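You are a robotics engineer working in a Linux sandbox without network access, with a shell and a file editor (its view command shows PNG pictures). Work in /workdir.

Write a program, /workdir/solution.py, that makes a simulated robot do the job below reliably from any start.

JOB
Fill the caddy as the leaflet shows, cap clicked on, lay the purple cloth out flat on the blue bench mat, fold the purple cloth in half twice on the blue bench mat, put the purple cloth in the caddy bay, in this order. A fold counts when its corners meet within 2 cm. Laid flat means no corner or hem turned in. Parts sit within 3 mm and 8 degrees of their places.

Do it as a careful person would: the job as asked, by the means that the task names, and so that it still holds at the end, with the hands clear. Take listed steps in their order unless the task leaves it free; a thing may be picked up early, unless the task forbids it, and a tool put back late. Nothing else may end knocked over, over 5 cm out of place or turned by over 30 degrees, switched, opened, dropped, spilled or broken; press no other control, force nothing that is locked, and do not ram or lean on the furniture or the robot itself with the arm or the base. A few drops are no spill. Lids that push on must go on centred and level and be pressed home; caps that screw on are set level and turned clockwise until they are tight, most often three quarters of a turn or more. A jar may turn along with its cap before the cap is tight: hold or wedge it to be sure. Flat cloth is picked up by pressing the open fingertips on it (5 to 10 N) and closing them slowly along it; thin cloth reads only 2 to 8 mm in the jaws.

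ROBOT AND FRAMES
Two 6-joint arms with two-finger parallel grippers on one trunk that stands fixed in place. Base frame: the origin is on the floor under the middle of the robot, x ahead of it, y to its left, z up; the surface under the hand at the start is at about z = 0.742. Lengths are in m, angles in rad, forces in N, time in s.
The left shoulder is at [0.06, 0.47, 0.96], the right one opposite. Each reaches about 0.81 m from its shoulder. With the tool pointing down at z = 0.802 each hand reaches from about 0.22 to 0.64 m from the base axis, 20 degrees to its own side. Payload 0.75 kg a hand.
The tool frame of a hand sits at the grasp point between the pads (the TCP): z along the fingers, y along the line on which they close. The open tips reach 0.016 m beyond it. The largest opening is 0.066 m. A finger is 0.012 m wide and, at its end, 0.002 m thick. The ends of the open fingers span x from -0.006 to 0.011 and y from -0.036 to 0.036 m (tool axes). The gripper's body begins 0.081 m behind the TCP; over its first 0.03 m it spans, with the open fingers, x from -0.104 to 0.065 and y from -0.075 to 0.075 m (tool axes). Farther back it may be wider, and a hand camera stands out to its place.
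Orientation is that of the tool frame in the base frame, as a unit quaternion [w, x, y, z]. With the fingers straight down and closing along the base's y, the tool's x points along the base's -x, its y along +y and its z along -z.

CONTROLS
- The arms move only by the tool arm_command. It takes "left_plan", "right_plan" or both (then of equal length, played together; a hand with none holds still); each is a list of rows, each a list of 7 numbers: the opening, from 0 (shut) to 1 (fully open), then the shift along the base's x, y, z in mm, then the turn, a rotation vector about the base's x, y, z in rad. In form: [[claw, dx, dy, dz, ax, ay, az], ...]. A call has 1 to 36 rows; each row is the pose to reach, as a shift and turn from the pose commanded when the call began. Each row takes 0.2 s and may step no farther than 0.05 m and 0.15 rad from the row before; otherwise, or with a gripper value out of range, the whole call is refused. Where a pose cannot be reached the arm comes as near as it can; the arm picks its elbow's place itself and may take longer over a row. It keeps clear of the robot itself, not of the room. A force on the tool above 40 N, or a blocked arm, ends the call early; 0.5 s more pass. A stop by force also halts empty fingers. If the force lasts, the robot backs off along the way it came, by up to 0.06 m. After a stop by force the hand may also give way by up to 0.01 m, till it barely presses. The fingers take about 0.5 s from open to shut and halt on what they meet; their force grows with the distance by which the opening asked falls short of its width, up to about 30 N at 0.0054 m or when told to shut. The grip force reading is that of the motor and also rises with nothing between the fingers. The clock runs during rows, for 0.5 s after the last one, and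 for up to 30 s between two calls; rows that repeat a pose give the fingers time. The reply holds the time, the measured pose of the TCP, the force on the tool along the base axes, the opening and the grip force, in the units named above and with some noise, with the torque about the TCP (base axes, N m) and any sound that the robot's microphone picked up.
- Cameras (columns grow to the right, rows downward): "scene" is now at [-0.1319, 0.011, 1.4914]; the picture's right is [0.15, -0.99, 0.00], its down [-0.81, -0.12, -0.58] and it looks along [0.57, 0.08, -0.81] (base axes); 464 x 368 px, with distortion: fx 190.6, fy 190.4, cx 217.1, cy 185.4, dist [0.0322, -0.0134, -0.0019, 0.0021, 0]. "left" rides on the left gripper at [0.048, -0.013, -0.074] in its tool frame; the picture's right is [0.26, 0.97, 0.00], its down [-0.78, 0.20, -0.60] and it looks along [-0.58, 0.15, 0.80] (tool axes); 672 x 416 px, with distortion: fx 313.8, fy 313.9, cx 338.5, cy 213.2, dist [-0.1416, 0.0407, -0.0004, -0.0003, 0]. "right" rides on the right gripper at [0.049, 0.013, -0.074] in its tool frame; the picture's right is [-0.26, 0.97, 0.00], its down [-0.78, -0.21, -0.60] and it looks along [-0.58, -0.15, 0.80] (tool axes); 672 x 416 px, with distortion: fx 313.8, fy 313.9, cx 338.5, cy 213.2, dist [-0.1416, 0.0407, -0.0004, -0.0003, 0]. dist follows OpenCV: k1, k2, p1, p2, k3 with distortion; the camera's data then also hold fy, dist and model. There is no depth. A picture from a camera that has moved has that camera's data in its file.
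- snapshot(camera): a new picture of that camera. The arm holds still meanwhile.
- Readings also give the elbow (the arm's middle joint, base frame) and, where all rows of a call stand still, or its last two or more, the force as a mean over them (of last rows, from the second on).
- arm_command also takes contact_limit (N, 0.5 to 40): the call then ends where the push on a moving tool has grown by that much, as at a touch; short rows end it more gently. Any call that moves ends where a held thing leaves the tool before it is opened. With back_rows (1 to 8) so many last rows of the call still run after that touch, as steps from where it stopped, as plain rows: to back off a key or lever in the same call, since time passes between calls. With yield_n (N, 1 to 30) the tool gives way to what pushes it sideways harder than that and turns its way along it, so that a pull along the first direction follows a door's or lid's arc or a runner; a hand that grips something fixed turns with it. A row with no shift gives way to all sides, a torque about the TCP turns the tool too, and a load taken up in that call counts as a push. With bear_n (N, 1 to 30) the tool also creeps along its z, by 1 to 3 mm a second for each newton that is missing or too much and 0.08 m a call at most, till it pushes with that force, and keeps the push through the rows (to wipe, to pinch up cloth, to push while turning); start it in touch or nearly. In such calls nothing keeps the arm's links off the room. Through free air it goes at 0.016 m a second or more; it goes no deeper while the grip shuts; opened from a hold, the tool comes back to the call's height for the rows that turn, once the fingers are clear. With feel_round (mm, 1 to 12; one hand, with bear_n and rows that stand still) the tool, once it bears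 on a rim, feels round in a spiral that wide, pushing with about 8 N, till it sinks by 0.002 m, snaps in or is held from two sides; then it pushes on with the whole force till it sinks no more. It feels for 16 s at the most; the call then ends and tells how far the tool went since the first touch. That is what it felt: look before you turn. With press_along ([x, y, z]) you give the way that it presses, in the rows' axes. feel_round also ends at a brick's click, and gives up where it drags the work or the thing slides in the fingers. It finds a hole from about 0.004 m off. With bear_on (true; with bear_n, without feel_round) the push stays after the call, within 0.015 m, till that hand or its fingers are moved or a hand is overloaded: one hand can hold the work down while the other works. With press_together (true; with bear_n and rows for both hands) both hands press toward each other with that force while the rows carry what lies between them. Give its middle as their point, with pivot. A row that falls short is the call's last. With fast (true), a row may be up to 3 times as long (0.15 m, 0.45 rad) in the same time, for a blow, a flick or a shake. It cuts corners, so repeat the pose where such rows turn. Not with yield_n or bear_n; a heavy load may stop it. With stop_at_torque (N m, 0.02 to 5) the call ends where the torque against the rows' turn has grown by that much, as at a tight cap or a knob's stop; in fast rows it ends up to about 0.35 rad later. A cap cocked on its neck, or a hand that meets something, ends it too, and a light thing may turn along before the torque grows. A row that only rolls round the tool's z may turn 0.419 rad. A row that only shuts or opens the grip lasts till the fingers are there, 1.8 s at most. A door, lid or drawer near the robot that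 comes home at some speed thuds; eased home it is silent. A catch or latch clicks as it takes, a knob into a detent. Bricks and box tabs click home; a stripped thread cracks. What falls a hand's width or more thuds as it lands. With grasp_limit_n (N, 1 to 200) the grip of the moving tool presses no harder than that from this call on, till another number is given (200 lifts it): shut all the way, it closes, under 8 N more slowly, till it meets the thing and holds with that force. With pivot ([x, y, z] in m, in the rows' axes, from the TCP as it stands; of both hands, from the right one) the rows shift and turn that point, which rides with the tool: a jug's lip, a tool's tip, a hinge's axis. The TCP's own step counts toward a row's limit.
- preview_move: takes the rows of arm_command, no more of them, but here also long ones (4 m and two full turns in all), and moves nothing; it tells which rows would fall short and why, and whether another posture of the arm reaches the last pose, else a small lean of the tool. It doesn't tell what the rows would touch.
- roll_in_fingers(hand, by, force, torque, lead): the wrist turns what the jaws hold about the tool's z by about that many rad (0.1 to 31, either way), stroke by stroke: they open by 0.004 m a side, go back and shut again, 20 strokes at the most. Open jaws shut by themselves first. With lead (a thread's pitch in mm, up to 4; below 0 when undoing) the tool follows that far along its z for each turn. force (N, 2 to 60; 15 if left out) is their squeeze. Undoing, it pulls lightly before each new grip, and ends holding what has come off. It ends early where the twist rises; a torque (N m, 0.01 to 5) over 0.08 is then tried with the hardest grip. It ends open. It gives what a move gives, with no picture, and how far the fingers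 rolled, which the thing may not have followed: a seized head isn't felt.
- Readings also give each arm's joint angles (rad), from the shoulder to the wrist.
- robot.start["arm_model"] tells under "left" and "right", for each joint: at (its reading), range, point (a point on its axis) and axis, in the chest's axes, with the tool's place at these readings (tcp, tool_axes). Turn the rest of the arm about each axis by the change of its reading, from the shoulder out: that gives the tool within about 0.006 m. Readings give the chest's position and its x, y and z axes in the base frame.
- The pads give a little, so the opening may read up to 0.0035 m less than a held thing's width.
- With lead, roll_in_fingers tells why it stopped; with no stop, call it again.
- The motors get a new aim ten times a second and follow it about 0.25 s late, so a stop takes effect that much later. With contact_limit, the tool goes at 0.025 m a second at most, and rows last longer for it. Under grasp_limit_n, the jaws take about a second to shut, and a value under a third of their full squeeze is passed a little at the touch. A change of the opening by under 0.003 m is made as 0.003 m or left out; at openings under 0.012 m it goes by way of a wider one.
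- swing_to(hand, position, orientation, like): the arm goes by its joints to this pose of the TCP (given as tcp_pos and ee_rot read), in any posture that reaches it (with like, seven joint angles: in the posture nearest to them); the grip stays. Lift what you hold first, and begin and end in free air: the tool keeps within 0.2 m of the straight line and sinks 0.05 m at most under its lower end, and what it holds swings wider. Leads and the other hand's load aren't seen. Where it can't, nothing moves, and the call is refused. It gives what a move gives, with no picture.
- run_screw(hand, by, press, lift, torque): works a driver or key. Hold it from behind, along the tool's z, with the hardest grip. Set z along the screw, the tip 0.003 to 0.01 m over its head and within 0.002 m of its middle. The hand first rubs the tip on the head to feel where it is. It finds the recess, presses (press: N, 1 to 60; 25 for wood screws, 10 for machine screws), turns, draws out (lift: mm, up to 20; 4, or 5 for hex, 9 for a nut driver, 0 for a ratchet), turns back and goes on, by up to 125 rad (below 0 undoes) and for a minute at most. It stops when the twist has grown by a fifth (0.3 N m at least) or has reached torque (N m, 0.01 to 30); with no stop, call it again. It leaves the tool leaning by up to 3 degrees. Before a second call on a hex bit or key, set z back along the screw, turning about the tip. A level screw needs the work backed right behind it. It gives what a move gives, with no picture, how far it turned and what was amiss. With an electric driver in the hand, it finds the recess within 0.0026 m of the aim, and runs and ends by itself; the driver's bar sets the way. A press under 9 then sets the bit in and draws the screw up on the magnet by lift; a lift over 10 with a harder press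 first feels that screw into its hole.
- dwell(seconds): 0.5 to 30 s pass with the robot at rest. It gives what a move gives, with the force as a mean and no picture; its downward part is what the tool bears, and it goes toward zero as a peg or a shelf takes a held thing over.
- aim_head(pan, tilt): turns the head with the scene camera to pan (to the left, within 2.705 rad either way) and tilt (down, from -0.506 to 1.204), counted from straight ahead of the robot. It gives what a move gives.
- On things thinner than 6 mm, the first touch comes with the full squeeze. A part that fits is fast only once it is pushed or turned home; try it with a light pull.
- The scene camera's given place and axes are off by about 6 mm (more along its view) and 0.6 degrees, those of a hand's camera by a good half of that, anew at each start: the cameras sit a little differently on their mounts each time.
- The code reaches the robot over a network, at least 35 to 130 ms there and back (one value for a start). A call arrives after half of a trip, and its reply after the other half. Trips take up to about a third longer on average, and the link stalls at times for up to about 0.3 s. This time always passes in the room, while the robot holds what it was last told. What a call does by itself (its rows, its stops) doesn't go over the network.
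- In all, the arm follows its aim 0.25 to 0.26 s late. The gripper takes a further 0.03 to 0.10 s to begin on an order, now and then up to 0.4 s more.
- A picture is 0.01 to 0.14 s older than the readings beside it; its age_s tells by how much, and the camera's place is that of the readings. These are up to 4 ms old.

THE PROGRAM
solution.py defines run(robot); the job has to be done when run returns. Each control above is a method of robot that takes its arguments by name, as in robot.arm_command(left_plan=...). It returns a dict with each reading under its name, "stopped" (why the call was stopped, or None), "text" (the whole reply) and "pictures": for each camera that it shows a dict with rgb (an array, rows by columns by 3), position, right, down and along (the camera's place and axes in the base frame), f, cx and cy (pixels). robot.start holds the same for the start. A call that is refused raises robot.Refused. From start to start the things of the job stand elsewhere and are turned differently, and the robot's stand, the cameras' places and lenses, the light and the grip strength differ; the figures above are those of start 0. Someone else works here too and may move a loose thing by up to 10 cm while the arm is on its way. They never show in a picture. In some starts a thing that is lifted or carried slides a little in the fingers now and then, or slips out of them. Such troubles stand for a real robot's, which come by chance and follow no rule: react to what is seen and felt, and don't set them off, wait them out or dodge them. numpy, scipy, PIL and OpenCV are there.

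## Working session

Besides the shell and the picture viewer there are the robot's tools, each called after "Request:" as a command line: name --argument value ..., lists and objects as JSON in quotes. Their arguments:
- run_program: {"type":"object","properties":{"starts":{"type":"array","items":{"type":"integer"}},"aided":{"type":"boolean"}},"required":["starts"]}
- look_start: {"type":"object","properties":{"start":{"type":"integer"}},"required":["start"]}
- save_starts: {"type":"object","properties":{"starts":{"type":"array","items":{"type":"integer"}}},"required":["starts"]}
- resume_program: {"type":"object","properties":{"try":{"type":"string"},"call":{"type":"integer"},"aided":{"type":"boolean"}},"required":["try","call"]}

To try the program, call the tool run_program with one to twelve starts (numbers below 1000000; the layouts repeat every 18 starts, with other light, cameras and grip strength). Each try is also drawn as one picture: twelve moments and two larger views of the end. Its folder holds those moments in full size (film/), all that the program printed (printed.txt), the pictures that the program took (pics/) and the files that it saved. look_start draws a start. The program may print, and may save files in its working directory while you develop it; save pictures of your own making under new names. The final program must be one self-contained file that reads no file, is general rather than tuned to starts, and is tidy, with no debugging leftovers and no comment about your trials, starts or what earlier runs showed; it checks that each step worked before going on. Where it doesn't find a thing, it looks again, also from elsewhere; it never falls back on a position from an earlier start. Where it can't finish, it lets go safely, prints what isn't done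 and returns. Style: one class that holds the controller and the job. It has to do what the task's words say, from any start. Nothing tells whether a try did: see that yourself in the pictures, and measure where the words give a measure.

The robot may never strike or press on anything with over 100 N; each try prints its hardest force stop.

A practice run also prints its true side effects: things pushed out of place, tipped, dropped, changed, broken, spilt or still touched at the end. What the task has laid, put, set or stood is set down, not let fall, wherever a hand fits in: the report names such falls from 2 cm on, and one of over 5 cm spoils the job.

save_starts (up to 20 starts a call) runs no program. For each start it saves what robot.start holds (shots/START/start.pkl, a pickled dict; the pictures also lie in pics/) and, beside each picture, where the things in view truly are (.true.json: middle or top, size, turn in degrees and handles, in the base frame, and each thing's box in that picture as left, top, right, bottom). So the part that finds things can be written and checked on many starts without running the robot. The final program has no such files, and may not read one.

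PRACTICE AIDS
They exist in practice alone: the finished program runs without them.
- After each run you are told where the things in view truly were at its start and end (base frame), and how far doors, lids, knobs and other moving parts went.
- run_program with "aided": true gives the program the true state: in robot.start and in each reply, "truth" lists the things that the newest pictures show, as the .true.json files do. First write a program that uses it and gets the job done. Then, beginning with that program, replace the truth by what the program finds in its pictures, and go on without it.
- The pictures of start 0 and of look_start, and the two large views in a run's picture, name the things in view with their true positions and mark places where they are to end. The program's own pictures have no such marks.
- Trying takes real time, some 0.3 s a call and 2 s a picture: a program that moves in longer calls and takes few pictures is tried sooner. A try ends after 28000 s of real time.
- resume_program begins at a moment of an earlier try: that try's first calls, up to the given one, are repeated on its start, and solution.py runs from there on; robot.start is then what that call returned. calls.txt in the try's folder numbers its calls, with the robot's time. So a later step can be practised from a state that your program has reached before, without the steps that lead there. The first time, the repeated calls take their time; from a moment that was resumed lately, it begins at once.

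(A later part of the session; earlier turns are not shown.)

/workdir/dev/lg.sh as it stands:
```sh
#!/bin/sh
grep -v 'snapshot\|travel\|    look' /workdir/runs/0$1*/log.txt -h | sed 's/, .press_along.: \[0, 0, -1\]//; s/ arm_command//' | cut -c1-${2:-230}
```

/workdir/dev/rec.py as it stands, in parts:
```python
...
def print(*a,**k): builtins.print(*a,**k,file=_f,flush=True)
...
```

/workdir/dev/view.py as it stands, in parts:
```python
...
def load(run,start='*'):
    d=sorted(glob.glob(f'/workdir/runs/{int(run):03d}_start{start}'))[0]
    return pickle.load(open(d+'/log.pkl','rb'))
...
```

View /workdir/pics/a.png

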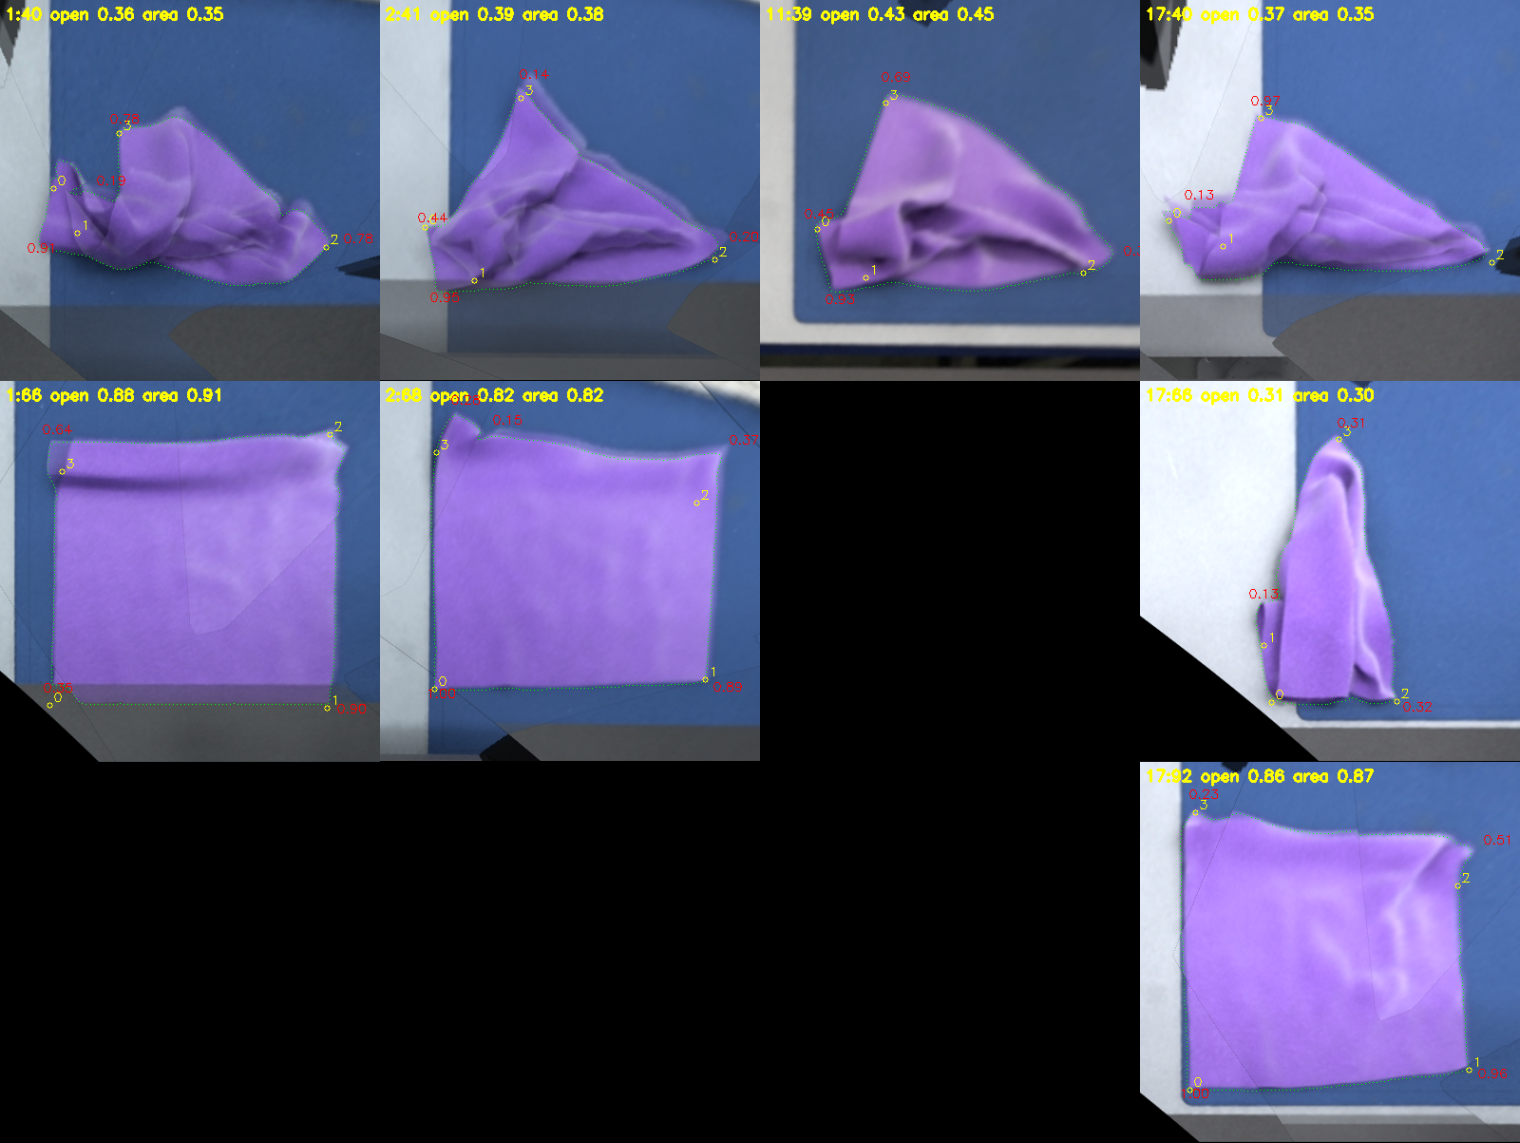

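```bash
cd /workdir; grep -h "stopped\|out of reach" runs/020_start*/log.txt | sed 's/.*w=[0-9.]* //' | cut -c1-420; dev/lg.sh 20_start1/../020_start1 2>/dev/null; grep -v 'snapshot\|travel\|    look' runs/020_start1/log.txt | sed 's/, .press_along.: \[0, 0, -1\]//; s/ arm_command//' | sed -n '/#54/,/#64/p' | cut -c1-190; python3 - <<'E'
import sys; sys.path.insert(0,'dev')
from view import *
log=load(20,17); print(log[49][2]['text'][-700:])
E
```

```text
left hand out of reach, approached as far as the arm can: row 10 (row 10: the arm is stretched; short by 0.007 m and 0.035 rad)
stopped in row 2 (right hand): the held thing left the tool; the commanded pose is now the measured one
left hand out of reach, approached as far as the arm can: row 7 (row 7: the arm is stretched; short by 0.006 m and 0.017 rad)
stopped in row 9 (left hand): the held thing left the tool; the commanded pose is now the measured one
  #1 t=3.7 l n=14 p=[0.2991, 0.5007, 1.0524] F=[-2.2, -1.3, -1.6] gap=0.066 gf=0.1 r n=14 p=[0.2997, -0.549, 1.0549] F=[1.8, -0.2, 1.1] gap=0.066 gf=0.0  w=1.6 
  #3 t=9.1 r n=8 p=[0.305, -0.4358, 0.9973] F=[1.0, -0.1, 1.3] gap=0.066 gf=0.0  w=2.1 
  #5 t=11.8 r n=9 p=[0.3844, -0.4039, 0.9943] F=[-0.4, -0.9, 1.0] gap=0.066 gf=0.0  w=1.3 
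  #7 t=14.2 r n=8 p=[0.327, -0.3047, 0.9629] F=[-2.6, -1.9, -1.0] gap=0.066 gf=0.1  w=1.2 
  #9 t=17.2 r n=10 p=[0.3559, -0.2035, 0.9964] F=[-0.9, -1.6, 0.1] gap=0.066 gf=0.1  w=1.1 
  #11 t=19.6 r n=7 p=[0.3264, -0.1535, 1.0003] F=[-2.1, -2.3, -1.5] gap=0.066 gf=0.0  w=1.0 
    find bottle 0.72 [ 0.6563 -0.338   0.742 ]
    find tube 0.89 [ 0.5393 -0.3538  0.742 ]
    find brush 0.81 [ 0.5044 -0.464   0.742 ]
    find cap 0.94 [ 0.6154 -0.4451  0.742 ]
  #13 t=26.6 r n=10 p=[0.2927, -0.4417, 1.009] F=[2.0, 1.4, 0.0] gap=0.066 gf=0.1  w=2.5 
  #14 t=29.1 l n=9 p=[0.3407, 0.2812, 0.9976] F=[-1.1, 1.0, -2.5] gap=0.066 gf=0.1  w=1.1 
  #16 t=32.0 l n=10 p=[0.3418, 0.1574, 0.9988] F=[-1.5, 3.6, -0.8] gap=0.066 gf=0.2  w=1.2 
  #18 t=35.7 l n=14 p=[0.3445, -0.0418, 0.9927] F=[-0.7, 3.5, 0.0] gap=0.066 gf=0.1  w=1.6 
  #20 t=38.2 l n=7 p=[0.3147, -0.0642, 0.9336] F=[0.8, 0.5, -1.3] gap=0.066 gf=0.2  w=1.0 
    left [  8.   -2.1  -1.7  -0.2 -29.3 -32.7  -3.2   4.8  10.3  -1.8   3.5  10.7] 80 167
    left [-2.1  1.4 -2.4  3.3  6.3  3.3 -0.7  0.9  2.5 -0.4  0.6  2.7] 148 284
    left [ 0.9 -1.9  1.1 -4.4 -2.   4.1  0.4 -0.2 -1.   0.2 -0.1 -0.6] 20 43
    left [ 1.4 -1.8  2.8 -5.8  0.7  4.8  0.3 -0.2 -1.   0.1 -0.2 -0.8] 21 91
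  #22 t=45.1 l n=20 p=[0.1568, 0.5688, 1.1066] F=[0.9, -1.7, -1.7] gap=0.066 gf=0.0  w=2.8 
VIEWS [23] area 0.219
CLOTH [[0.45, 0.382, 0.748], [0.411, 0.316, 0.741], [0.44, 0.197, 0.741], [0.53, 0.372, 0.741]] sides [0.077 0.122 0.197 0.081] {'top_z': 0.79, 'lies_open': 0.24}
   corner [0.4441 0.1949] off [ 4. -2.] score 0.23 runs [0.024 0.04 ] rank 3
   drag [0.4464 0.229  0.744 ] 0.29 0 0.1
  #24 t=50.1 l n=17 p=[0.4355, 0.2329, 0.825] F=[-2.5, 2.1, 0.5] gap=0.048 gf=0.1  w=2.3 
    close [array([-1.9,  1.9])]
  #26 t=52.5 l n=6 p=[0.4444, 0.2319, 0.7687] F=[0.7, -1.0, -0.2] gap=0.048 gf=0.1  w=3.0 
  #27 t=54.3 l n=6 p=[0.4453, 0.2315, 0.7587] F=[-3.2, 1.6, 13.0] gap=0.0482 gf=0.7 {'bear_n': 6} w=3.5 
  #28 t=55.5 l n=3 p=[0.4452, 0.2318, 0.7587] F=[-2.0, -0.2, 6.3] gap=0.048 gf=0.2 {'bear_n': 6} w=2.8 
    pressed [array([ 1.3, -0.2, -3.3, -1.3, -2.1,  0.4])]
  #29 t=64.7 l n=12 p=[0.4462, 0.2318, 0.759] F=[0.0, -0.9, 7.7] gap=0.0034 gf=5.6 {'bear_n': 6} w=15.0 
    pinched [(array([ 2.3, -0.2, -3. ,  3.6, -7.1, -1.4]), 0.0034)]
  #30 t=66.4 l n=5 p=[0.4462, 0.2317, 0.7771] F=[-0.5, -0.1, -2.0] gap=0.0028 gf=3.5  w=2.9 
   to 0 -0.0
  #32 t=71.4 l n=20 p=[0.2875, -0.0524, 0.781] F=[-2.4, 6.8, 0.5] gap=0.0028 gf=4.3  w=11.0 
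  #34 t=72.7 l n=3 p=[0.2858, -0.0583, 0.7686] F=[2.6, -7.2, -0.9] gap=0.0029 gf=4.2  w=2.3 
  #35 t=74.5 l n=6 p=[0.2881, -0.0615, 0.7654] F=[0.4, -1.5, 1.6] gap=0.0028 gf=4.0 {'bear_n': 3} w=3.0 
  #36 t=75.7 l n=3 p=[0.2874, -0.0611, 0.7634] F=[-1.4, 5.2, 4.6] gap=0.0028 gf=4.0 {'bear_n': 3} w=2.4 
    pressed [array([  1.8,  -5.1,   1. , -18.7,  15.5,  -1.3])]
  #37 t=78.7 l n=11 p=[0.3144, -0.0748, 0.7637] F=[-1.0, 2.6, 1.1] gap=0.0484 gf=0.2 {'bear_n': 3} w=5.3 
  #38 t=80.8 l n=7 p=[0.3146, -0.0742, 0.8091] F=[-3.0, 5.7, -0.2] gap=0.0484 gf=0.1  w=2.8 
  #39 t=84.8 l n=16 p=[-0.0064, 0.2268, 1.0944] F=[0.2, -0.1, -1.7] gap=0.066 gf=0.0  w=1.7 
  #41 t=88.5 l n=11 p=[0.2757, 0.1206, 0.9513] F=[-2.7, 4.1, -0.7] gap=0.066 gf=0.1  w=1.4 
VIEWS [40, 42] area 0.349
CLOTH [[0.384, 0.186, 0.763], [0.337, 0.161, 0.743], [0.322, -0.101, 0.746], [0.442, 0.117, 0.743]] sides [0.057 0.262 0.249 0.092] {'top_z': 0.795, 'lies_open': 0.36}
   corner [ 0.3265 -0.1071] off [ 5. -6.] score 0.78 runs [0.048 0.062] rank 2
   corner [0.4451 0.1179] off [3. 1.] score 0.78 runs [0.07  0.052] rank 1
   pair [(array([0.4132, 0.1056, 0.744 ]), np.float64(-1.56), 0, np.float64(0.2)), (array([ 0.313 , -0.0757,  0.744 ]), np.float64(0.77), 0, np.float64(0.4))]
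  #43 t=93.0 r n=13 p=[0.3109, -0.0891, 0.8206] F=[-1.2, -2.8, 1.1] gap=0.048 gf=0.0  w=1.7 
    close [array([-1.4,  3.3])]
  #45 t=95.9 l n=9 p=[0.4079, 0.1072, 0.8306] F=[-3.5, 2.4, 1.1] gap=0.048 gf=0.1  w=1.2 
    close [array([1.3, 1.7])]
  #47 t=98.4 l n=7 p=[0.4108, 0.1081, 0.7725] F=[-0.2, -0.9, 1.3] gap=0.048 gf=0.1 r n=7 p=[0.3077, -0.0808, 0.767] F=[-0.7, -2.9, 1.9] gap=0.048 gf=0.1  w=1.3 
  #48 t=100.3 l n=6 p=[0.4111, 0.1075, 0.7628] F=[-2.5, 4.9, 13.3] gap=0.0484 gf=0.9 r n=6 p=[0.3095, -0.0784, 0.7616] F=[-2.9, -6.1, 10.4] gap=0.0481 gf=0.3 {'bear_n': 6} w=2.7 
    pressed [array([-0.6,  0.9, -1.1, -4.7, -4.8, -7.8]), array([ 0.5,  0.8,  0.8,  7.4, -3.7, -1.5])]
  #49 t=109.4 l n=12 p=[0.4098, 0.1045, 0.7632] F=[-0.9, 0.9, 7.7] gap=0.0062 gf=8.7 r n=12 p=[0.3091, -0.0745, 0.7619] F=[-1.3, -2.9, 6.8] gap=0.0026 gf=24.7 {'bear_n': 6} w=20.7 
    pinched [(array([-1.9, -2.1, -0.7, -8.7, -8.5, -9.8]), 0.0062), (array([ 0. ,  4.7,  1.1, 16.3, -5.8,  0.3]), 0.0026)]
  #50 t=111.1 l n=5 p=[0.4095, 0.1046, 0.7793] F=[-0.4, -0.7, -3.0] gap=0.0022 gf=23.8 r n=5 p=[0.3085, -0.0747, 0.7791] F=[0.4, 1.6, -3.0] gap=0.0024 gf=24.0  w=4.0 
  #53 t=113.2 l n=6 p=[0.4097, 0.1046, 0.827] F=[0.5, 0.4, -2.2] gap=0.0022 gf=23.4 r n=6 p=[0.309, -0.0728, 0.8293] F=[0.3, -0.1, -1.9] gap=0.0024 gf=23.8  w=4.0 
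  #54 t=117.0 l n=15 p=[0.1787, 0.1355, 1.0364] F=[0.2, -1.0, -0.9] gap=0.0022 gf=23.7 r n=15 p=[0.1808, -0.1367, 1.0312] F=[1.2, 0.3, -1.3] gap=0.0024 gf=23.8  w=8.4 
CLOTH [[0.178, 0.135, 0.764], [0.178, -0.115, 0.786], [0.187, -0.144, 1.0], [0.189, 0.143, 1.004]] sides [0.251 0.216 0.287 0.24 ] {'top_z': 1.03, 'lies_open': 0.09}
  #56 t=122.0 l n=20 p=[0.4005, 0.138, 0.7987] F=[-0.9, 1.3, 0.7] gap=0.0023 gf=23.3 r n=20 p=[0.4022, -0.1395, 0.7983] F=[-2.2, 0.4, 0.6] gap=0.0024 gf=23.7  w=9.7 
CLOTH [[0.179, 0.133, 0.743], [0.189, -0.143, 0.744], [0.42, -0.15, 0.777], [0.421, 0.145, 0.777]] sides [0.276 0.233 0.295 0.245] {'top_z': 0.796, 'lies_open': 0.79}
  #58 t=124.0 l n=6 p=[0.396, 0.1368, 0.7724] F=[-3.0, 0.0, 1.2] gap=0.0023 gf=24.2 r n=6 p=[0.3984, -0.1396, 0.7719] F=[-2.3, 0.2, 1.4] gap=0.0024 gf=23.3  w=3.3 
CLOTH [[0.179, 0.133, 0.743], [0.189, -0.144, 0.744], [0.415, -0.15, 0.751], [0.413, 0.145, 0.747]] sides [0.277 0.226 0.295 0.234] {'top_z': 0.771, 'lies_open': 0.77}
  #60 t=125.7 l n=5 p=[0.4009, 0.1343, 0.7692] F=[-2.8, -0.3, 1.0] gap=0.0022 gf=23.3 r n=5 p=[0.403, -0.1381, 0.7686] F=[-2.7, 0.6, 1.3] gap=0.0024 gf=23.5  w=3.0 
  #61 t=127.5 l n=6 p=[0.4018, 0.1337, 0.7644] F=[-4.4, 1.2, 6.9] gap=0.0022 gf=24.3 r n=6 p=[0.4041, -0.138, 0.766] F=[-2.5, 0.6, 3.7] gap=0.0024 gf=23.8 {'bear_n': 3} w=3.2 
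    pressed [array([-0.1, -2. ,  0.7, -0.6,  5.7,  7.4]), array([ 0.7,  0.8,  3.6,  2.7,  1.5, -7.2])]
  #62 t=130.5 l n=11 p=[0.4498, 0.1414, 0.7618] F=[-4.8, 1.7, 4.3] gap=0.0487 gf=0.5 r n=11 p=[0.4512, -0.1437, 0.7605] F=[-5.3, -2.5, 5.2] gap=0.0472 gf=0.0 {'bear_n': 3} w=5.1 
  #63 t=132.6 l n=7 p=[0.4525, 0.1472, 0.8204] F=[0.1, -0.9, -1.5] gap=0.0484 gf=0.1 r n=7 p=[0.4538, -0.1495, 0.8174] F=[0.9, -0.2, -1.8] gap=0.0476 gf=0.0  w=2.5 
  #64 t=136.3 r n=15 p=[0.2988, -0.445, 1.013] F=[2.0, 1.3, 1.6] gap=0.0476 gf=0.1  w=1.7 
  #65 t=139.9 l n=14 p=[0.1061, 0.319, 1.088] F=[0.1, 0.2, -1.3] gap=0.066 gf=0.0  w=1.6 
  #67 t=143.5 l n=11 p=[0.1549, -0.0126, 0.9504] F=[-2.0, 6.6, -2.1] gap=0.066 gf=0.0  w=1.5 
VIEWS [66, 68] area 0.908
CLOTH [[0.197, 0.153, 0.743], [0.194, -0.139, 0.745], [0.482, -0.142, 0.743], [0.443, 0.14, 0.743]] sides [0.292 0.288 0.285 0.246] {'top_z': 0.771, 'lies_open': 0.88}
   corner [ 0.4853 -0.1396] off [3. 2.] score 0.1 runs [0.042 0.03 ] rank 3
   corner [0.4737 0.1529] off [31. 13.] score 0.64 runs [0.038 0.162] rank 1
Traceback (most recent call last):
  File "solution.py", line 1200, in run
    try: main(r)
         ~~~~^^^
  File "solution.py", line 1285, in main
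    hang(job,r,o,C,cy,x0); lay(job,r,cy,x0)
    ~~~~^^^^^^^^^^^^^^^^^
  File "solution.py", line 1251, in hang
    cs={'right':near(o,C[ks[0]]),'left':near(o,C[ks[1]])}
                                        ~~~~^^^^^^^^^^^^
  File "solution.py", line 1235, in near
    if np.linalg.norm(c.point-p[:2])>0.03: raise Trouble('corner hidden')
                                           ^^^^^^^^^^^^^^^^^^^^^^^^^^^^^^
<run_path>.Trouble: corner hidden
  #1 t=3.5 l n=13 p=[0.2983, 0.4996, 1.059] F=[1.3, -1.3, 1.3] gap=0.066 gf=0.1 r n=13 p=[0.3001, -0.5501, 1.0553] F=[3.0, -0.5, 1.9] gap=0.066 gf=0.0  w=1.4 
  #3 t=8.8 r n=8 p=[0.4074, -0.3921, 0.9913] F=[-2.8, -1.2, -1.0] gap=0.066 gf=0.0  w=2.0 
  #5 t=11.7 r n=10 p=[0.4913, -0.3641, 0.9971] F=[-2.8, -1.8, -0.5] gap=0.066 gf=0.1  w=1.2 
  #7 t=14.1 r n=8 p=[0.4293, -0.2638, 0.9604] F=[-3.3, -2.7, -0.6] gap=0.066 gf=0.0  w=1.2 
  #9 t=17.1 r n=10 p=[0.4606, -0.1647, 0.9991] F=[0.2, 0.3, -1.8] gap=0.066 gf=0.0  w=1.2 
  #11 t=19.4 r n=7 p=[0.4315, -0.1111, 0.999] F=[-3.5, -4.2, -1.5] gap=0.066 gf=0.1  w=1.1 
    find bottle 0.72 [ 0.6653 -0.2444  0.742 ]
    find tube 0.86 [ 0.6208 -0.1963  0.742 ]
    find brush 0.8 [ 0.6648 -0.3523  0.742 ]
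    find cap 0.82 [ 0.6166 -0.4149  0.742 ]
  #13 t=27.0 r n=12 p=[0.3007, -0.4525, 1.0122] F=[2.2, -0.2, 1.1] gap=0.066 gf=0.2  w=2.8 
  #14 t=29.5 l n=9 p=[0.4338, 0.3352, 0.9887] F=[-3.8, 0.1, -0.6] gap=0.066 gf=0.0  w=1.2 
  #16 t=32.3 l n=10 p=[0.4355, 0.2162, 1.0001] F=[-3.8, 2.0, -1.5] gap=0.066 gf=0.0  w=1.2 
  #18 t=36.1 l n=14 p=[0.4348, 0.0127, 0.994] F=[-4.7, 5.6, -1.2] gap=0.066 gf=0.1  w=2.2 
  #20 t=38.6 l n=7 p=[0.4065, -0.0122, 0.9343] F=[3.3, -5.0, 0.8] gap=0.066 gf=0.1  w=1.8 
    left [ 3.7  8.2 -1.1  8.  27.5 -9.3  0.8 -1.1 -1.5  0.4 -0.9 -1.2] 72 146
    left [-0.8 -0.4 -0.   0.1  3.   0.6 -0.2  0.3  0.9 -0.2  0.2  1.2] 116 294
    left [ 0.8 -0.8  1.1 -1.4 -3.3  2.5  0.  -0.1 -0.   0.  -0.1  0. ] 33 41
    left [ 0.3 -2.5 -1.9 -1.6  6.8  7.9 -1.8  1.4  5.3 -0.8  0.7  5.3] 54 97
  #22 t=43.5 l n=13 p=[0.1555, 0.2599, 1.1156] F=[0.7, -2.6, 1.5] gap=0.066 gf=0.0  w=2.2 
VIEWS [23] area 0.303
CLOTH [[0.548, 0.484, 0.748], [0.465, 0.466, 0.741], [0.384, 0.352, 0.741], [0.604, 0.406, 0.741]] sides [0.085 0.14  0.227 0.096] {'top_z': 0.789, 'lies_open': 0.3}
   corner [0.3782 0.3524] off [-6.  0.] score 0.92 runs [0.056 0.098] rank 0
   drag [0.4082 0.3689 0.744 ] -0.71 0 0.1
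  #24 t=47.8 l n=14 p=[0.4063, 0.3623, 0.8234] F=[-2.5, -0.1, 1.8] gap=0.048 gf=0.0  w=1.9 
    close [array([0.7, 1.4])]
  #26 t=50.1 l n=6 p=[0.4141, 0.3648, 0.7675] F=[0.1, -0.9, 1.7] gap=0.048 gf=0.0  w=3.3 
  #27 t=51.9 l n=6 p=[0.4149, 0.3652, 0.7585] F=[-4.2, 0.6, 14.1] gap=0.048 gf=0.1 {'bear_n': 6} w=2.4 
    pressed [array([ 2.1,  0. , -2.9, -7.6, -9.1, -2. ])]
  #28 t=62.2 l n=12 p=[0.4159, 0.3662, 0.7588] F=[0.0, 0.0, 7.4] gap=0.0027 gf=8.0 {'bear_n': 6} w=16.4 
    pinched [(array([  3. ,   1.1,  -2.6,  -0.5, -12.2,  -3.8]), 0.0027)]
  #29 t=63.8 l n=5 p=[0.4154, 0.3674, 0.78] F=[-1.2, -0.3, -2.4] gap=0.0027 gf=7.9  w=5.1 
   to 0 -0.1
  #31 t=69.9 l n=25 p=[0.3348, -0.0548, 0.7745] F=[-3.6, 7.2, 0.5] gap=0.0027 gf=7.8  w=18.5 
  #33 t=71.3 l n=3 p=[0.3356, -0.0664, 0.7692] F=[2.6, -6.7, -0.1] gap=0.0027 gf=8.0  w=3.2 
  #34 t=73.1 l n=6 p=[0.3379, -0.0702, 0.7659] F=[1.1, -0.8, 2.5] gap=0.0027 gf=7.6 {'bear_n': 3} w=3.9 
  #35 t=74.3 l n=3 p=[0.3338, -0.0698, 0.7614] F=[-2.6, 6.6, 4.1] gap=0.0027 gf=8.0 {'bear_n': 3} w=2.8 
    pressed [array([  1.4,  -7.7,   1.7, -10.6,  12.7,  -0.8])]
  #36 t=78.1 l n=12 p=[0.3608, -0.091, 0.8503] F=[5.5, -8.3, -1.2] gap=0.0479 gf=0.1 {'bear_n': 3} w=6.4 
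  #37 t=80.7 l n=8 p=[0.3583, -0.0857, 0.8677] F=[4.2, -7.6, -0.9] gap=0.0479 gf=0.0  w=1.7 
  #38 t=85.7 l n=20 p=[0.0988, 0.3493, 1.1037] F=[-0.7, -0.2, -1.6] gap=0.0658 gf=0.0  w=3.0 
VIEWS [39] area 0.453
CLOTH [[0.367, 0.216, 0.743], [0.316, 0.165, 0.743], [0.321, -0.064, 0.743], [0.5, 0.144, 0.743]] sides [0.072 0.229 0.274 0.151] {'top_z': 0.791, 'lies_open': 0.43}
   corner [ 0.3404 -0.095 ] off [ 19. -31.] score 0.31 runs [0.054 0.03 ] rank 3
Traceback (most recent call last):
  File "solution.py", line 1200, in run
    try: main(r)
         ~~~~^^^
  File "solution.py", line 1285, in main
    hang(job,r,o,C,cy,x0); lay(job,r,cy,x0)
    ~~~~^^^^^^^^^^^^^^^^^
  File "solution.py", line 1251, in hang
    cs={'right':near(o,C[ks[0]]),'left':near(o,C[ks[1]])}
                ~~~~^^^^^^^^^^^^
  File "solution.py", line 1235, in near
    if np.linalg.norm(c.point-p[:2])>0.03: raise Trouble('corner hidden')
                                           ^^^^^^^^^^^^^^^^^^^^^^^^^^^^^^
<run_path>.Trouble: corner hidden
  #1 t=3.5 l n=13 p=[0.3015, 0.501, 1.0578] F=[-0.2, -1.2, 1.5] gap=0.066 gf=0.2 r n=13 p=[0.3, -0.5478, 1.0508] F=[-0.4, 0.3, -2.3] gap=0.066 gf=0.0  w=1.5 
  #3 t=8.8 r n=8 p=[0.3695, -0.477, 0.9958] F=[-3.0, -0.8, -0.9] gap=0.066 gf=0.0  w=3.0 
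  #5 t=11.6 r n=9 p=[0.4522, -0.4466, 1.0001] F=[-0.1, -1.5, 2.0] gap=0.066 gf=0.1  w=1.7 
  #7 t=14.1 r n=8 p=[0.3882, -0.3461, 0.9595] F=[-3.5, -1.1, -1.4] gap=0.066 gf=0.1  w=1.6 
  #9 t=17.1 r n=10 p=[0.4232, -0.2454, 1.0022] F=[1.6, 2.2, 0.0] gap=0.066 gf=0.0  w=1.2 
  #11 t=19.4 r n=7 p=[0.3906, -0.1957, 0.9946] F=[-3.5, -2.7, -0.7] gap=0.066 gf=0.1  w=0.9 
    find bottle 0.63 [ 0.6013 -0.121   0.742 ]
    find tube 0.77 [ 0.6021 -0.3517  0.742 ]
    find brush 0.78 [ 0.6752 -0.4374  0.742 ]
    find cap 0.91 [ 0.609  -0.4085  0.742 ]
  #13 t=26.9 r n=9 p=[0.2993, -0.4593, 1.0081] F=[2.0, 1.0, 1.1] gap=0.066 gf=0.1  w=3.9 
  #14 t=29.4 l n=9 p=[0.38, 0.2455, 0.9905] F=[-3.5, 1.6, -0.7] gap=0.066 gf=0.1  w=1.7 
  #16 t=32.2 l n=10 p=[0.3866, 0.1225, 0.9966] F=[-3.7, 4.3, -2.2] gap=0.066 gf=0.1  w=1.2 
  #18 t=35.5 l n=14 p=[0.3833, -0.0386, 0.9943] F=[-2.1, 3.7, -1.3] gap=0.066 gf=0.1  w=1.4 left hand out of reach, approached as far as the arm can: row 10 (row 10: the arm is stretched; short by 0.007 m and 0.035 rad)
  #20 t=37.7 l n=5 p=[0.3346, -0.0589, 0.923] F=[2.0, -2.1, 0.4] gap=0.066 gf=0.1  w=0.9 
    left [-4.1 -2.6  4.5 -4.6 -8.5 96.8 -0.2  0.9  0.6 -0.1  0.8  0.7] 44 119
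    left [ 3.   2.1  0.3 -4.4 -1.6 -6.2  1.9 -2.6 -5.9  0.8 -2.  -5.5] 80 213
    left [  0.7   2.5   0.2   7.7  -7.3 -11.7   0.3  -0.9  -0.4   0.2  -0.8  -0.7] 32 39
    left [ -1.2   3.5  -1.9   3.5 -12.5 -18.7   1.8  -2.1  -5.4   0.7  -1.5  -5.5] 33 81
  #22 t=44.4 l n=20 p=[0.1261, 0.5843, 1.1] F=[0.2, -2.8, -2.3] gap=0.066 gf=0.0  w=2.7 
VIEWS [23] area 0.241
CLOTH [[0.432, 0.366, 0.745], [0.355, 0.314, 0.741], [0.329, 0.195, 0.746], [0.509, 0.316, 0.741]] sides [0.093 0.122 0.217 0.092] {'top_z': 0.806, 'lies_open': 0.27}
   corner [0.3392 0.1856] off [10. -9.] score 0.17 runs [0.026 0.022] rank 2
   drag [0.341  0.2197 0.744 ] 0.3 0 0.1
  #24 t=49.6 l n=18 p=[0.3342, 0.227, 0.8227] F=[-2.1, 2.6, 0.7] gap=0.0479 gf=0.2  w=2.4 
    close []
  #26 t=52.2 l n=7 p=[0.3453, 0.2189, 0.7639] F=[0.8, -0.7, 1.2] gap=0.0479 gf=0.0  w=3.1 
  #27 t=54.1 l n=6 p=[0.3454, 0.2186, 0.7565] F=[-2.1, 2.2, 11.5] gap=0.0476 gf=0.0 {'bear_n': 6} w=2.9 
  #28 t=55.3 l n=3 p=[0.3445, 0.219, 0.7571] F=[-0.4, 1.0, 6.8] gap=0.0483 gf=0.3 {'bear_n': 6} w=2.4 
    pressed [array([ 3.9, -2.4,  1.2,  6.1, -5.5,  1. ])]
  #29 t=59.5 l n=12 p=[0.3442, 0.2182, 0.7567] F=[0.1, 0.6, 7.4] gap=0.0024 gf=27.5 {'bear_n': 6} w=8.7 
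    pinched [(array([ 3.6, -3.3,  0.8, 11.9, -7.6, -1.9]), 0.0024)]
  #30 t=61.2 l n=5 p=[0.3425, 0.2186, 0.7775] F=[-0.8, 0.3, -2.7] gap=0.0024 gf=26.9  w=2.8 
   to 0 -0.0
  #32 t=65.9 l n=18 p=[0.2906, -0.0539, 0.7745] F=[-3.1, 7.3, 0.8] gap=0.002 gf=26.5  w=11.5 
  #34 t=67.3 l n=3 p=[0.2909, -0.0583, 0.7644] F=[2.3, -6.4, -1.1] gap=0.002 gf=27.1  w=2.4 
  #35 t=69.1 l n=6 p=[0.2929, -0.0609, 0.7605] F=[-0.2, 2.1, 1.5] gap=0.002 gf=27.0 {'bear_n': 3} w=3.1 
  #36 t=70.3 l n=3 p=[0.2918, -0.0609, 0.7585] F=[-1.4, 4.6, 6.1] gap=0.002 gf=27.2 {'bear_n': 3} w=2.1 
    pressed [array([  2.2,  -4.3,   1.4, -14. ,  11.5,   3.4])]
  #37 t=73.8 l n=11 p=[0.3232, -0.0848, 0.7977] F=[-2.8, 5.3, 1.7] gap=0.0479 gf=0.0 {'bear_n': 3} w=5.1 
  #38 t=76.4 l n=7 p=[0.3203, -0.0768, 0.8319] F=[-0.2, 1.8, -2.1] gap=0.0479 gf=0.2  w=1.2 
  #39 t=80.6 l n=16 p=[-0.0125, 0.2204, 1.0936] F=[0.9, 0.5, -1.9] gap=0.066 gf=0.0  w=1.8 
  #41 t=84.1 l n=10 p=[0.2544, 0.1897, 0.9531] F=[-2.1, 3.1, -1.0] gap=0.066 gf=0.1  w=1.6 
VIEWS [40, 42] area 0.347
CLOTH [[0.34, 0.243, 0.761], [0.313, 0.186, 0.741], [0.296, -0.097, 0.746], [0.448, 0.146, 0.743]] sides [0.066 0.284 0.287 0.146] {'top_z': 0.784, 'lies_open': 0.37}
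   corner [ 0.3066 -0.0921] off [11.  5.] score 0.03 runs [0.046 0.048] rank 3
   corner [0.4512 0.1503] off [3. 4.] score 0.97 runs [0.098 0.06 ] rank 0
   pair [(array([0.4172, 0.1476, 0.744 ]), np.float64(-1.85), 1, np.float64(-0.1)), (array([ 0.3077, -0.058 ,  0.744 ]), np.float64(0.32), 0, np.float64(0.1))]
  #43 t=88.1 r n=13 p=[0.3086, -0.0659, 0.8229] F=[-1.3, -3.6, 0.8] gap=0.0479 gf=0.0  w=1.7 
    close [array([-9.7,  2.3])]
  #45 t=93.9 l n=22 p=[0.4107, 0.1501, 0.8241] F=[-3.0, 3.0, 0.9] gap=0.0479 gf=0.0  w=2.2 
    close [array([2.4, 0.7])]
  #47 t=96.6 l n=7 p=[0.4169, 0.148, 0.764] F=[-0.4, -0.8, 2.2] gap=0.0479 gf=0.0 r n=7 p=[0.305, -0.0576, 0.7702] F=[1.1, 0.0, 1.4] gap=0.0479 gf=0.1  w=1.9 
  #48 t=98.4 l n=6 p=[0.4177, 0.1484, 0.7595] F=[-2.9, 1.8, 10.7] gap=0.0476 gf=0.1 r n=6 p=[0.3046, -0.0571, 0.7603] F=[-1.3, -3.8, 13.6] gap=0.0483 gf=0.3 {'bear_n': 6} w=2.6 
    pressed [array([ 1. , -1.1,  2. , -7.5, -2.6,  0.4]), array([ 2.5, -0.2, -2. ,  5.3, -8.8,  6.3])]
  #49 t=99.9 l n=12 p=[0.4194, 0.1482, 0.7596] F=[0.1, 0.5, 3.9] gap=0.0374 gf=0.8 r n=12 p=[0.3048, -0.0567, 0.7604] F=[-0.4, 0.6, 3.7] gap=0.0377 gf=1.1 {'bear_n': 6} w=2.2 stopped in row 2 (right hand): the held thing left the 
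    pinched [(array([  2.6,  -1.3,   2.1, -13.1,  -8.1,   5.9]), 0.0374), (array([ 2.7,  0.2, -1.9,  7.3, -9.7,  6.4]), 0.0377)]
  #50 t=101.6 l n=5 p=[0.4179, 0.1485, 0.7854] F=[-0.2, 0.2, -2.7] gap=0.002 gf=27.6 r n=5 p=[0.3041, -0.0585, 0.7879] F=[-0.2, -1.0, -2.7] gap=0.0 gf=21.2  w=3.1 
  #53 t=103.8 l n=6 p=[0.4178, 0.1481, 0.8338] F=[-1.3, 0.1, -2.1] gap=0.002 gf=26.6 r n=6 p=[0.3056, -0.0581, 0.8373] F=[-0.2, -0.2, -1.8] gap=0.0 gf=20.7  w=3.5 
  #54 t=108.6 l n=20 p=[0.2257, 0.1234, 1.0297] F=[0.3, 0.1, -2.0] gap=0.002 gf=27.1 r n=20 p=[0.232, -0.1526, 1.0306] F=[0.1, 0.0, -1.3] gap=0.0 gf=21.2  w=10.6 
CLOTH [[0.182, 0.168, 0.769], [0.296, 0.177, 0.741], [0.247, 0.022, 0.77], [0.235, 0.115, 0.988]] sides [0.118 0.165 0.237 0.231] {'top_z': 1.023, 'lies_open': 0.19}
  #56 t=113.9 l n=20 p=[0.446, 0.1359, 0.7914] F=[-3.2, 4.1, 1.0] gap=0.002 gf=27.2 r n=20 p=[0.4405, -0.1488, 0.7966] F=[-2.8, -3.0, 1.0] gap=0.0 gf=21.3  w=15.8 
CLOTH [[0.213, 0.167, 0.741], [0.296, 0.177, 0.742], [0.219, 0.047, 0.744], [0.47, 0.128, 0.759]] sides [0.084 0.151 0.264 0.261] {'top_z': 0.789, 'lies_open': 0.26}
  #58 t=115.8 l n=6 p=[0.4417, 0.1264, 0.7695] F=[-3.5, 2.1, 3.3] gap=0.002 gf=26.8 r n=6 p=[0.439, -0.1484, 0.7738] F=[-3.2, -3.0, 1.0] gap=0.0 gf=21.7  w=5.1 
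CLOTH [[0.214, 0.166, 0.741], [0.296, 0.177, 0.742], [0.219, 0.047, 0.743], [0.464, 0.119, 0.743]] sides [0.083 0.151 0.255 0.254] {'top_z': 0.789, 'lies_open': 0.26}
  #60 t=117.7 l n=5 p=[0.4471, 0.1301, 0.7628] F=[-2.4, 2.8, 4.3] gap=0.002 gf=26.7 r n=5 p=[0.4455, -0.152, 0.7655] F=[-3.4, -3.3, 1.1] gap=0.0 gf=21.3  w=3.6 
  #61 t=119.5 l n=6 p=[0.4477, 0.1307, 0.7612] F=[-3.2, 2.9, 3.4] gap=0.002 gf=27.1 r n=6 p=[0.4457, -0.153, 0.7573] F=[-7.2, -5.9, 9.2] gap=0.0 gf=21.3 {'bear_n': 3} w=3.3 
    pressed [array([ 2.5,  3.1,  3.6, -0.1,  0.8, 11.5]), array([ -0.7,   0.2,  -3.3,  -3.9,   1.4, -11.4])]
  #62 t=122.5 l n=11 p=[0.4904, 0.13, 0.7591] F=[-6.8, 3.8, 4.9] gap=0.0483 gf=0.9 r n=11 p=[0.4917, -0.1526, 0.7574] F=[-5.9, -1.7, 3.2] gap=0.0483 gf=0.1 {'bear_n': 3} w=6.3 
  #63 t=124.5 l n=7 p=[0.4911, 0.1304, 0.8188] F=[0.4, 0.9, -1.5] gap=0.0479 gf=0.0 r n=7 p=[0.4946, -0.1554, 0.8152] F=[-1.0, -1.3, -2.3] gap=0.0483 gf=0.1  w=2.1 
  #64 t=128.5 r n=16 p=[0.3018, -0.4545, 1.013] F=[2.1, 0.8, -0.4] gap=0.0483 gf=0.0  w=1.6 
  #65 t=134.1 l n=24 p=[0.1281, 0.2879, 1.0912] F=[1.0, 0.1, -2.2] gap=0.066 gf=0.0  w=2.3 
VIEWS [66] area 0.299
CLOTH [[0.236, 0.169, 0.756], [0.296, 0.178, 0.742], [0.237, 0.038, 0.744], [0.513, 0.099, 0.743]] sides [0.062 0.152 0.283 0.286] {'top_z': 0.782, 'lies_open': 0.31}
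   corner [0.2357 0.0404] off [-1.  2.] score 0.32 runs [0.03  0.036] rank 0
   corner [0.5142 0.102 ] off [1. 3.] score 0.31 runs [0.04 0.05] rank 1
   pair [(array([0.4828, 0.1154, 0.744 ]), np.float64(-2.33), 1, np.float64(-0.1)), (array([0.2478, 0.0723, 0.744 ]), np.float64(-0.0), 0, np.float64(0.1))]
  #67 t=139.0 r n=16 p=[0.2496, 0.0658, 0.8185] F=[-0.5, -7.4, 0.0] gap=0.0483 gf=0.1  w=2.1 
    close [array([1.3, 4.7])]
  #69 t=144.0 l n=19 p=[0.4752, 0.1193, 0.8145] F=[-5.1, 4.7, -0.1] gap=0.0479 gf=0.1  w=2.1 
    close [array([ 6.4, -0.6])]
  #71 t=146.3 l n=6 p=[0.4849, 0.1208, 0.764] F=[-3.0, 0.9, 0.6] gap=0.0479 gf=0.0 r n=6 p=[0.2485, 0.0793, 0.7716] F=[-0.9, -4.4, 0.8] gap=0.0483 gf=0.1  w=1.8 
  #72 t=148.2 l n=6 p=[0.4866, 0.1199, 0.7594] F=[-6.5, 5.2, 9.3] gap=0.0476 gf=0.1 r n=6 p=[0.2476, 0.081, 0.7606] F=[-2.0, -5.3, 6.9] gap=0.0483 gf=0.1 {'bear_n': 6} w=3.3 
  #73 t=149.9 r n=3 p=[0.248, 0.083, 0.76] F=[-2.5, -5.1, 5.5] gap=0.0476 gf=0.0 {'bear_n': 6} w=3.1 
    pressed [array([-1.6, -1.1,  1.9, -4.6,  4.7,  4.8]), array([-0.2,  5.2, -3. , -1.9, -0.2,  4.1])]
  #74 t=158.5 l n=12 p=[0.4886, 0.1192, 0.7593] F=[1.8, -1.4, 7.3] gap=0.0034 gf=7.1 r n=12 p=[0.2486, 0.0824, 0.7601] F=[0.5, -3.0, 7.8] gap=0.0024 gf=27.0 {'bear_n': 6} w=24.9 
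    pinched [(array([  0.3,  -1.8,   1.8, -13.1,  -3.8,  -1. ]), 0.0034), (array([ 0.4,  4.6, -2.9, -1.1, -0.6,  3.3]), 0.0024)]
  #75 t=160.2 l n=5 p=[0.4894, 0.1188, 0.778] F=[-0.3, 0.4, -1.8] gap=0.0027 gf=5.4 r n=5 p=[0.2486, 0.0814, 0.7696] F=[0.3, -1.0, -1.6] gap=0.0024 gf=26.9  w=5.7 
  #78 t=162.3 l n=6 p=[0.4911, 0.1175, 0.8267] F=[0.5, -0.6, -2.1] gap=0.0027 gf=5.8 r n=6 p=[0.2493, 0.0829, 0.8204] F=[2.3, 4.9, -2.2] gap=0.0024 gf=27.0  w=4.3 
  #79 t=167.3 l n=21 p=[0.2214, 0.1226, 1.037] F=[0.5, -1.8, -2.4] gap=0.0027 gf=5.5 r n=21 p=[0.2272, -0.1508, 1.036] F=[0.6, 2.8, -1.3] gap=0.0024 gf=26.9  w=11.6 
CLOTH [[0.24, 0.101, 0.788], [0.188, -0.136, 0.82], [0.215, -0.162, 1.007], [0.233, 0.116, 1.007]] sides [0.245 0.191 0.279 0.22 ] {'top_z': 1.045, 'lies_open': 0.1}
  #81 t=172.8 l n=21 p=[0.4478, 0.1306, 0.7895] F=[-2.7, 0.4, 0.6] gap=0.0031 gf=5.9 r n=21 p=[0.4401, -0.1421, 0.7988] F=[-2.1, -0.1, 1.4] gap=0.0024 gf=27.5  w=11.9 
CLOTH [[0.219, 0.11, 0.743], [0.258, -0.168, 0.744], [0.453, -0.166, 0.767], [0.461, 0.125, 0.765]] sides [0.281 0.196 0.291 0.243] {'top_z': 0.801, 'lies_open': 0.71}
  #83 t=174.9 l n=6 p=[0.439, 0.128, 0.7675] F=[-1.9, -1.5, 2.4] gap=0.0031 gf=6.0 r n=6 p=[0.4379, -0.1475, 0.7743] F=[-3.0, 1.9, 0.4] gap=0.0024 gf=27.1  w=4.7 
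CLOTH [[0.219, 0.11, 0.743], [0.259, -0.168, 0.744], [0.446, -0.168, 0.743], [0.453, 0.124, 0.743]] sides [0.281 0.187 0.292 0.234] {'top_z': 0.778, 'lies_open': 0.69}
  #85 t=176.7 l n=5 p=[0.4448, 0.1256, 0.7647] F=[-3.3, -0.5, 2.8] gap=0.0031 gf=5.4 r n=5 p=[0.4498, -0.1513, 0.77] F=[-3.2, 1.3, 4.8] gap=0.0024 gf=27.5  w=3.8 
  #86 t=178.5 l n=6 p=[0.4454, 0.1257, 0.7634] F=[-2.8, -2.0, 3.3] gap=0.0031 gf=5.4 r n=6 p=[0.4499, -0.1513, 0.7701] F=[-2.1, 1.9, 4.3] gap=0.0024 gf=26.8 {'bear_n': 3} w=3.6 
  #87 t=179.7 r n=3 p=[0.4484, -0.1508, 0.7704] F=[-2.7, 1.4, 4.9] gap=0.0024 gf=27.5 {'bear_n': 3} w=2.4 
    pressed [array([ 0.7, -1.9,  5.5,  1.7,  0.9,  5.3]), array([ 2.1,  2.2,  9.7, 11.1,  1.9, -8.7])]
  #88 t=182.7 l n=11 p=[0.4949, 0.1355, 0.7599] F=[-6.5, 2.8, 5.1] gap=0.0476 gf=0.1 r n=11 p=[0.4968, -0.1647, 0.7579] F=[-5.4, -2.8, 1.2] gap=0.0479 gf=0.2 {'bear_n': 3} w=6.0 
  #89 t=184.9 l n=7 p=[0.4965, 0.1419, 0.8182] F=[0.2, -0.6, -2.7] gap=0.0479 gf=0.1 r n=7 p=[0.4962, -0.1714, 0.8151] F=[0.9, 0.8, -2.7] gap=0.0479 gf=0.1  w=1.8 
  #90 t=188.8 r n=16 p=[0.3043, -0.4573, 1.0116] F=[3.5, 1.0, 0.9] gap=0.0479 gf=0.0  w=2.4 
  #91 t=194.6 l n=24 p=[0.1339, 0.2922, 1.0894] F=[1.6, -0.7, -2.4] gap=0.066 gf=0.0  w=3.1 
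  #93 t=198.2 l n=11 p=[0.166, -0.0268, 0.9544] F=[-1.2, 6.3, -1.3] gap=0.066 gf=0.1  w=2.3 
VIEWS [92, 94] area 0.872
CLOTH [[0.233, 0.134, 0.743], [0.254, -0.16, 0.744], [0.448, -0.148, 0.745], [0.525, 0.128, 0.743]] sides [0.295 0.194 0.287 0.292] {'top_z': 0.764, 'lies_open': 0.86}
  #54 t=117.0 l n=15 p=[0.1787, 0.1355, 1.0364] F=[0.2, -1.0, -0.9] gap=0.0022 gf=23.7 r n=15 p=[0.1808, -0.1367, 1.0312] F=[1.2, 0.3, -1.3] gap=0.0024 gf=23.8  w=8.4 
CLOTH [[0.178, 0.135, 0.764], [0.178, -0.115, 0.786], [0.187, -0.144, 1.0], [0.189, 0.143, 1.004]] sides [0.251 0.216 0.287 0.24 ] {'top_z': 1.03, 'lies_open': 0.09}
  #56 t=122.0 l n=20 p=[0.4005, 0.138, 0.7987] F=[-0.9, 1.3, 0.7] gap=0.0023 gf=23.3 r n=20 p=[0.4022, -0.1395, 0.7983] F=[-2.2, 0.4, 0.6] gap=0.0024 gf=23.7  w=9.7 
CLOTH [[0.179, 0.133, 0.743], [0.189, -0.143, 0.744], [0.42, -0.15, 0.777], [0.421, 0.145, 0.777]] sides [0.276 0.233 0.295 0.245] {'top_z': 0.796, 'lies_open': 0.79}
  #58 t=124.0 l n=6 p=[0.396, 0.1368, 0.7724] F=[-3.0, 0.0, 1.2] gap=0.0023 gf=24.2 r n=6 p=[0.3984, -0.1396, 0.7719] F=[-2.3, 0.2, 1.4] gap=0.0024 gf=23.3  w=3.3 
CLOTH [[0.179, 0.133, 0.743], [0.189, -0.144, 0.744], [0.415, -0.15, 0.751], [0.413, 0.145, 0.747]] sides [0.277 0.226 0.295 0.234] {'top_z': 0.771, 'lies_open': 0.77}
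  #60 t=125.7 l n=5 p=[0.4009, 0.1343, 0.7692] F=[-2.8, -0.3, 1.0] gap=0.0022 gf=23.3 r n=5 p=[0.403, -0.1381, 0.7686] F=[-2.7, 0.6, 1.3] gap=0.0024 gf=23.5  w=3.0 
  #61 t=127.5 l n=6 p=[0.4018, 0.1337, 0.7644] F=[-4.4, 1.2, 6.9] gap=0.0022 gf=24.3 r n=6 p=[0.4041, -0.138, 0.766] F=[-2.5, 0.6, 3.7] gap=0.0024 gf=23.8 {'bear_n': 3} w=3.2 
    pressed [array([-0.1, -2. ,  0.7, -0.6,  5.7,  7.4]), array([ 0.7,  0.8,  3.6,  2.7,  1.5, -7.2])]
  #62 t=130.5 l n=11 p=[0.4498, 0.1414, 0.7618] F=[-4.8, 1.7, 4.3] gap=0.0487 gf=0.5 r n=11 p=[0.4512, -0.1437, 0.7605] F=[-5.3, -2.5, 5.2] gap=0.0472 gf=0.0 {'bear_n': 3} w=5.1 
  #63 t=132.6 l n=7 p=[0.4525, 0.1472, 0.8204] F=[0.1, -0.9, -1.5] gap=0.0484 gf=0.1 r n=7 p=[0.4538, -0.1495, 0.8174] F=[0.9, -0.2, -1.8] gap=0.0476 gf=0.0  w=2.5 
  #64 t=136.3 r n=15 p=[0.2988, -0.445, 1.013] F=[2.0, 1.3, 1.6] gap=0.0476 gf=0.1  w=1.7 
0567, 0.7604]
right_ee_rot: [0.077, -0.16, 0.984, -0.004]
right_contact_force: [-0.4, 0.6, 3.7]
right_mean force: [-0.91, -2.99, 11.87]
right_torque: [-0.14, 0.04, -0.01]
right_finger_gap: 0.0377
right_finger_force: 1.1
right_joint angles: [1.089, 0.686, 0.0, 1.6, -0.18, 0.778, 0.888]
right_elbow: [0.1691, -0.2613, 1.1538]
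left joints allow a turn about the tool's z of: [5.061, -0.873]
right joints allow a turn about the tool's z of: [2.094, -3.84]
chest position: [-0.0002, -0.0001, 0.96]
chest axes: [[1.0, 0.0, 0.0001], [0.0, 1.0, 0.0], [-0.0001, 0.0, 1.0]]
head pan, tilt: [-0.061, 1.086]
stopped in row 2 (right hand): the held thing left the tool; the commanded pose is now the measured one
```

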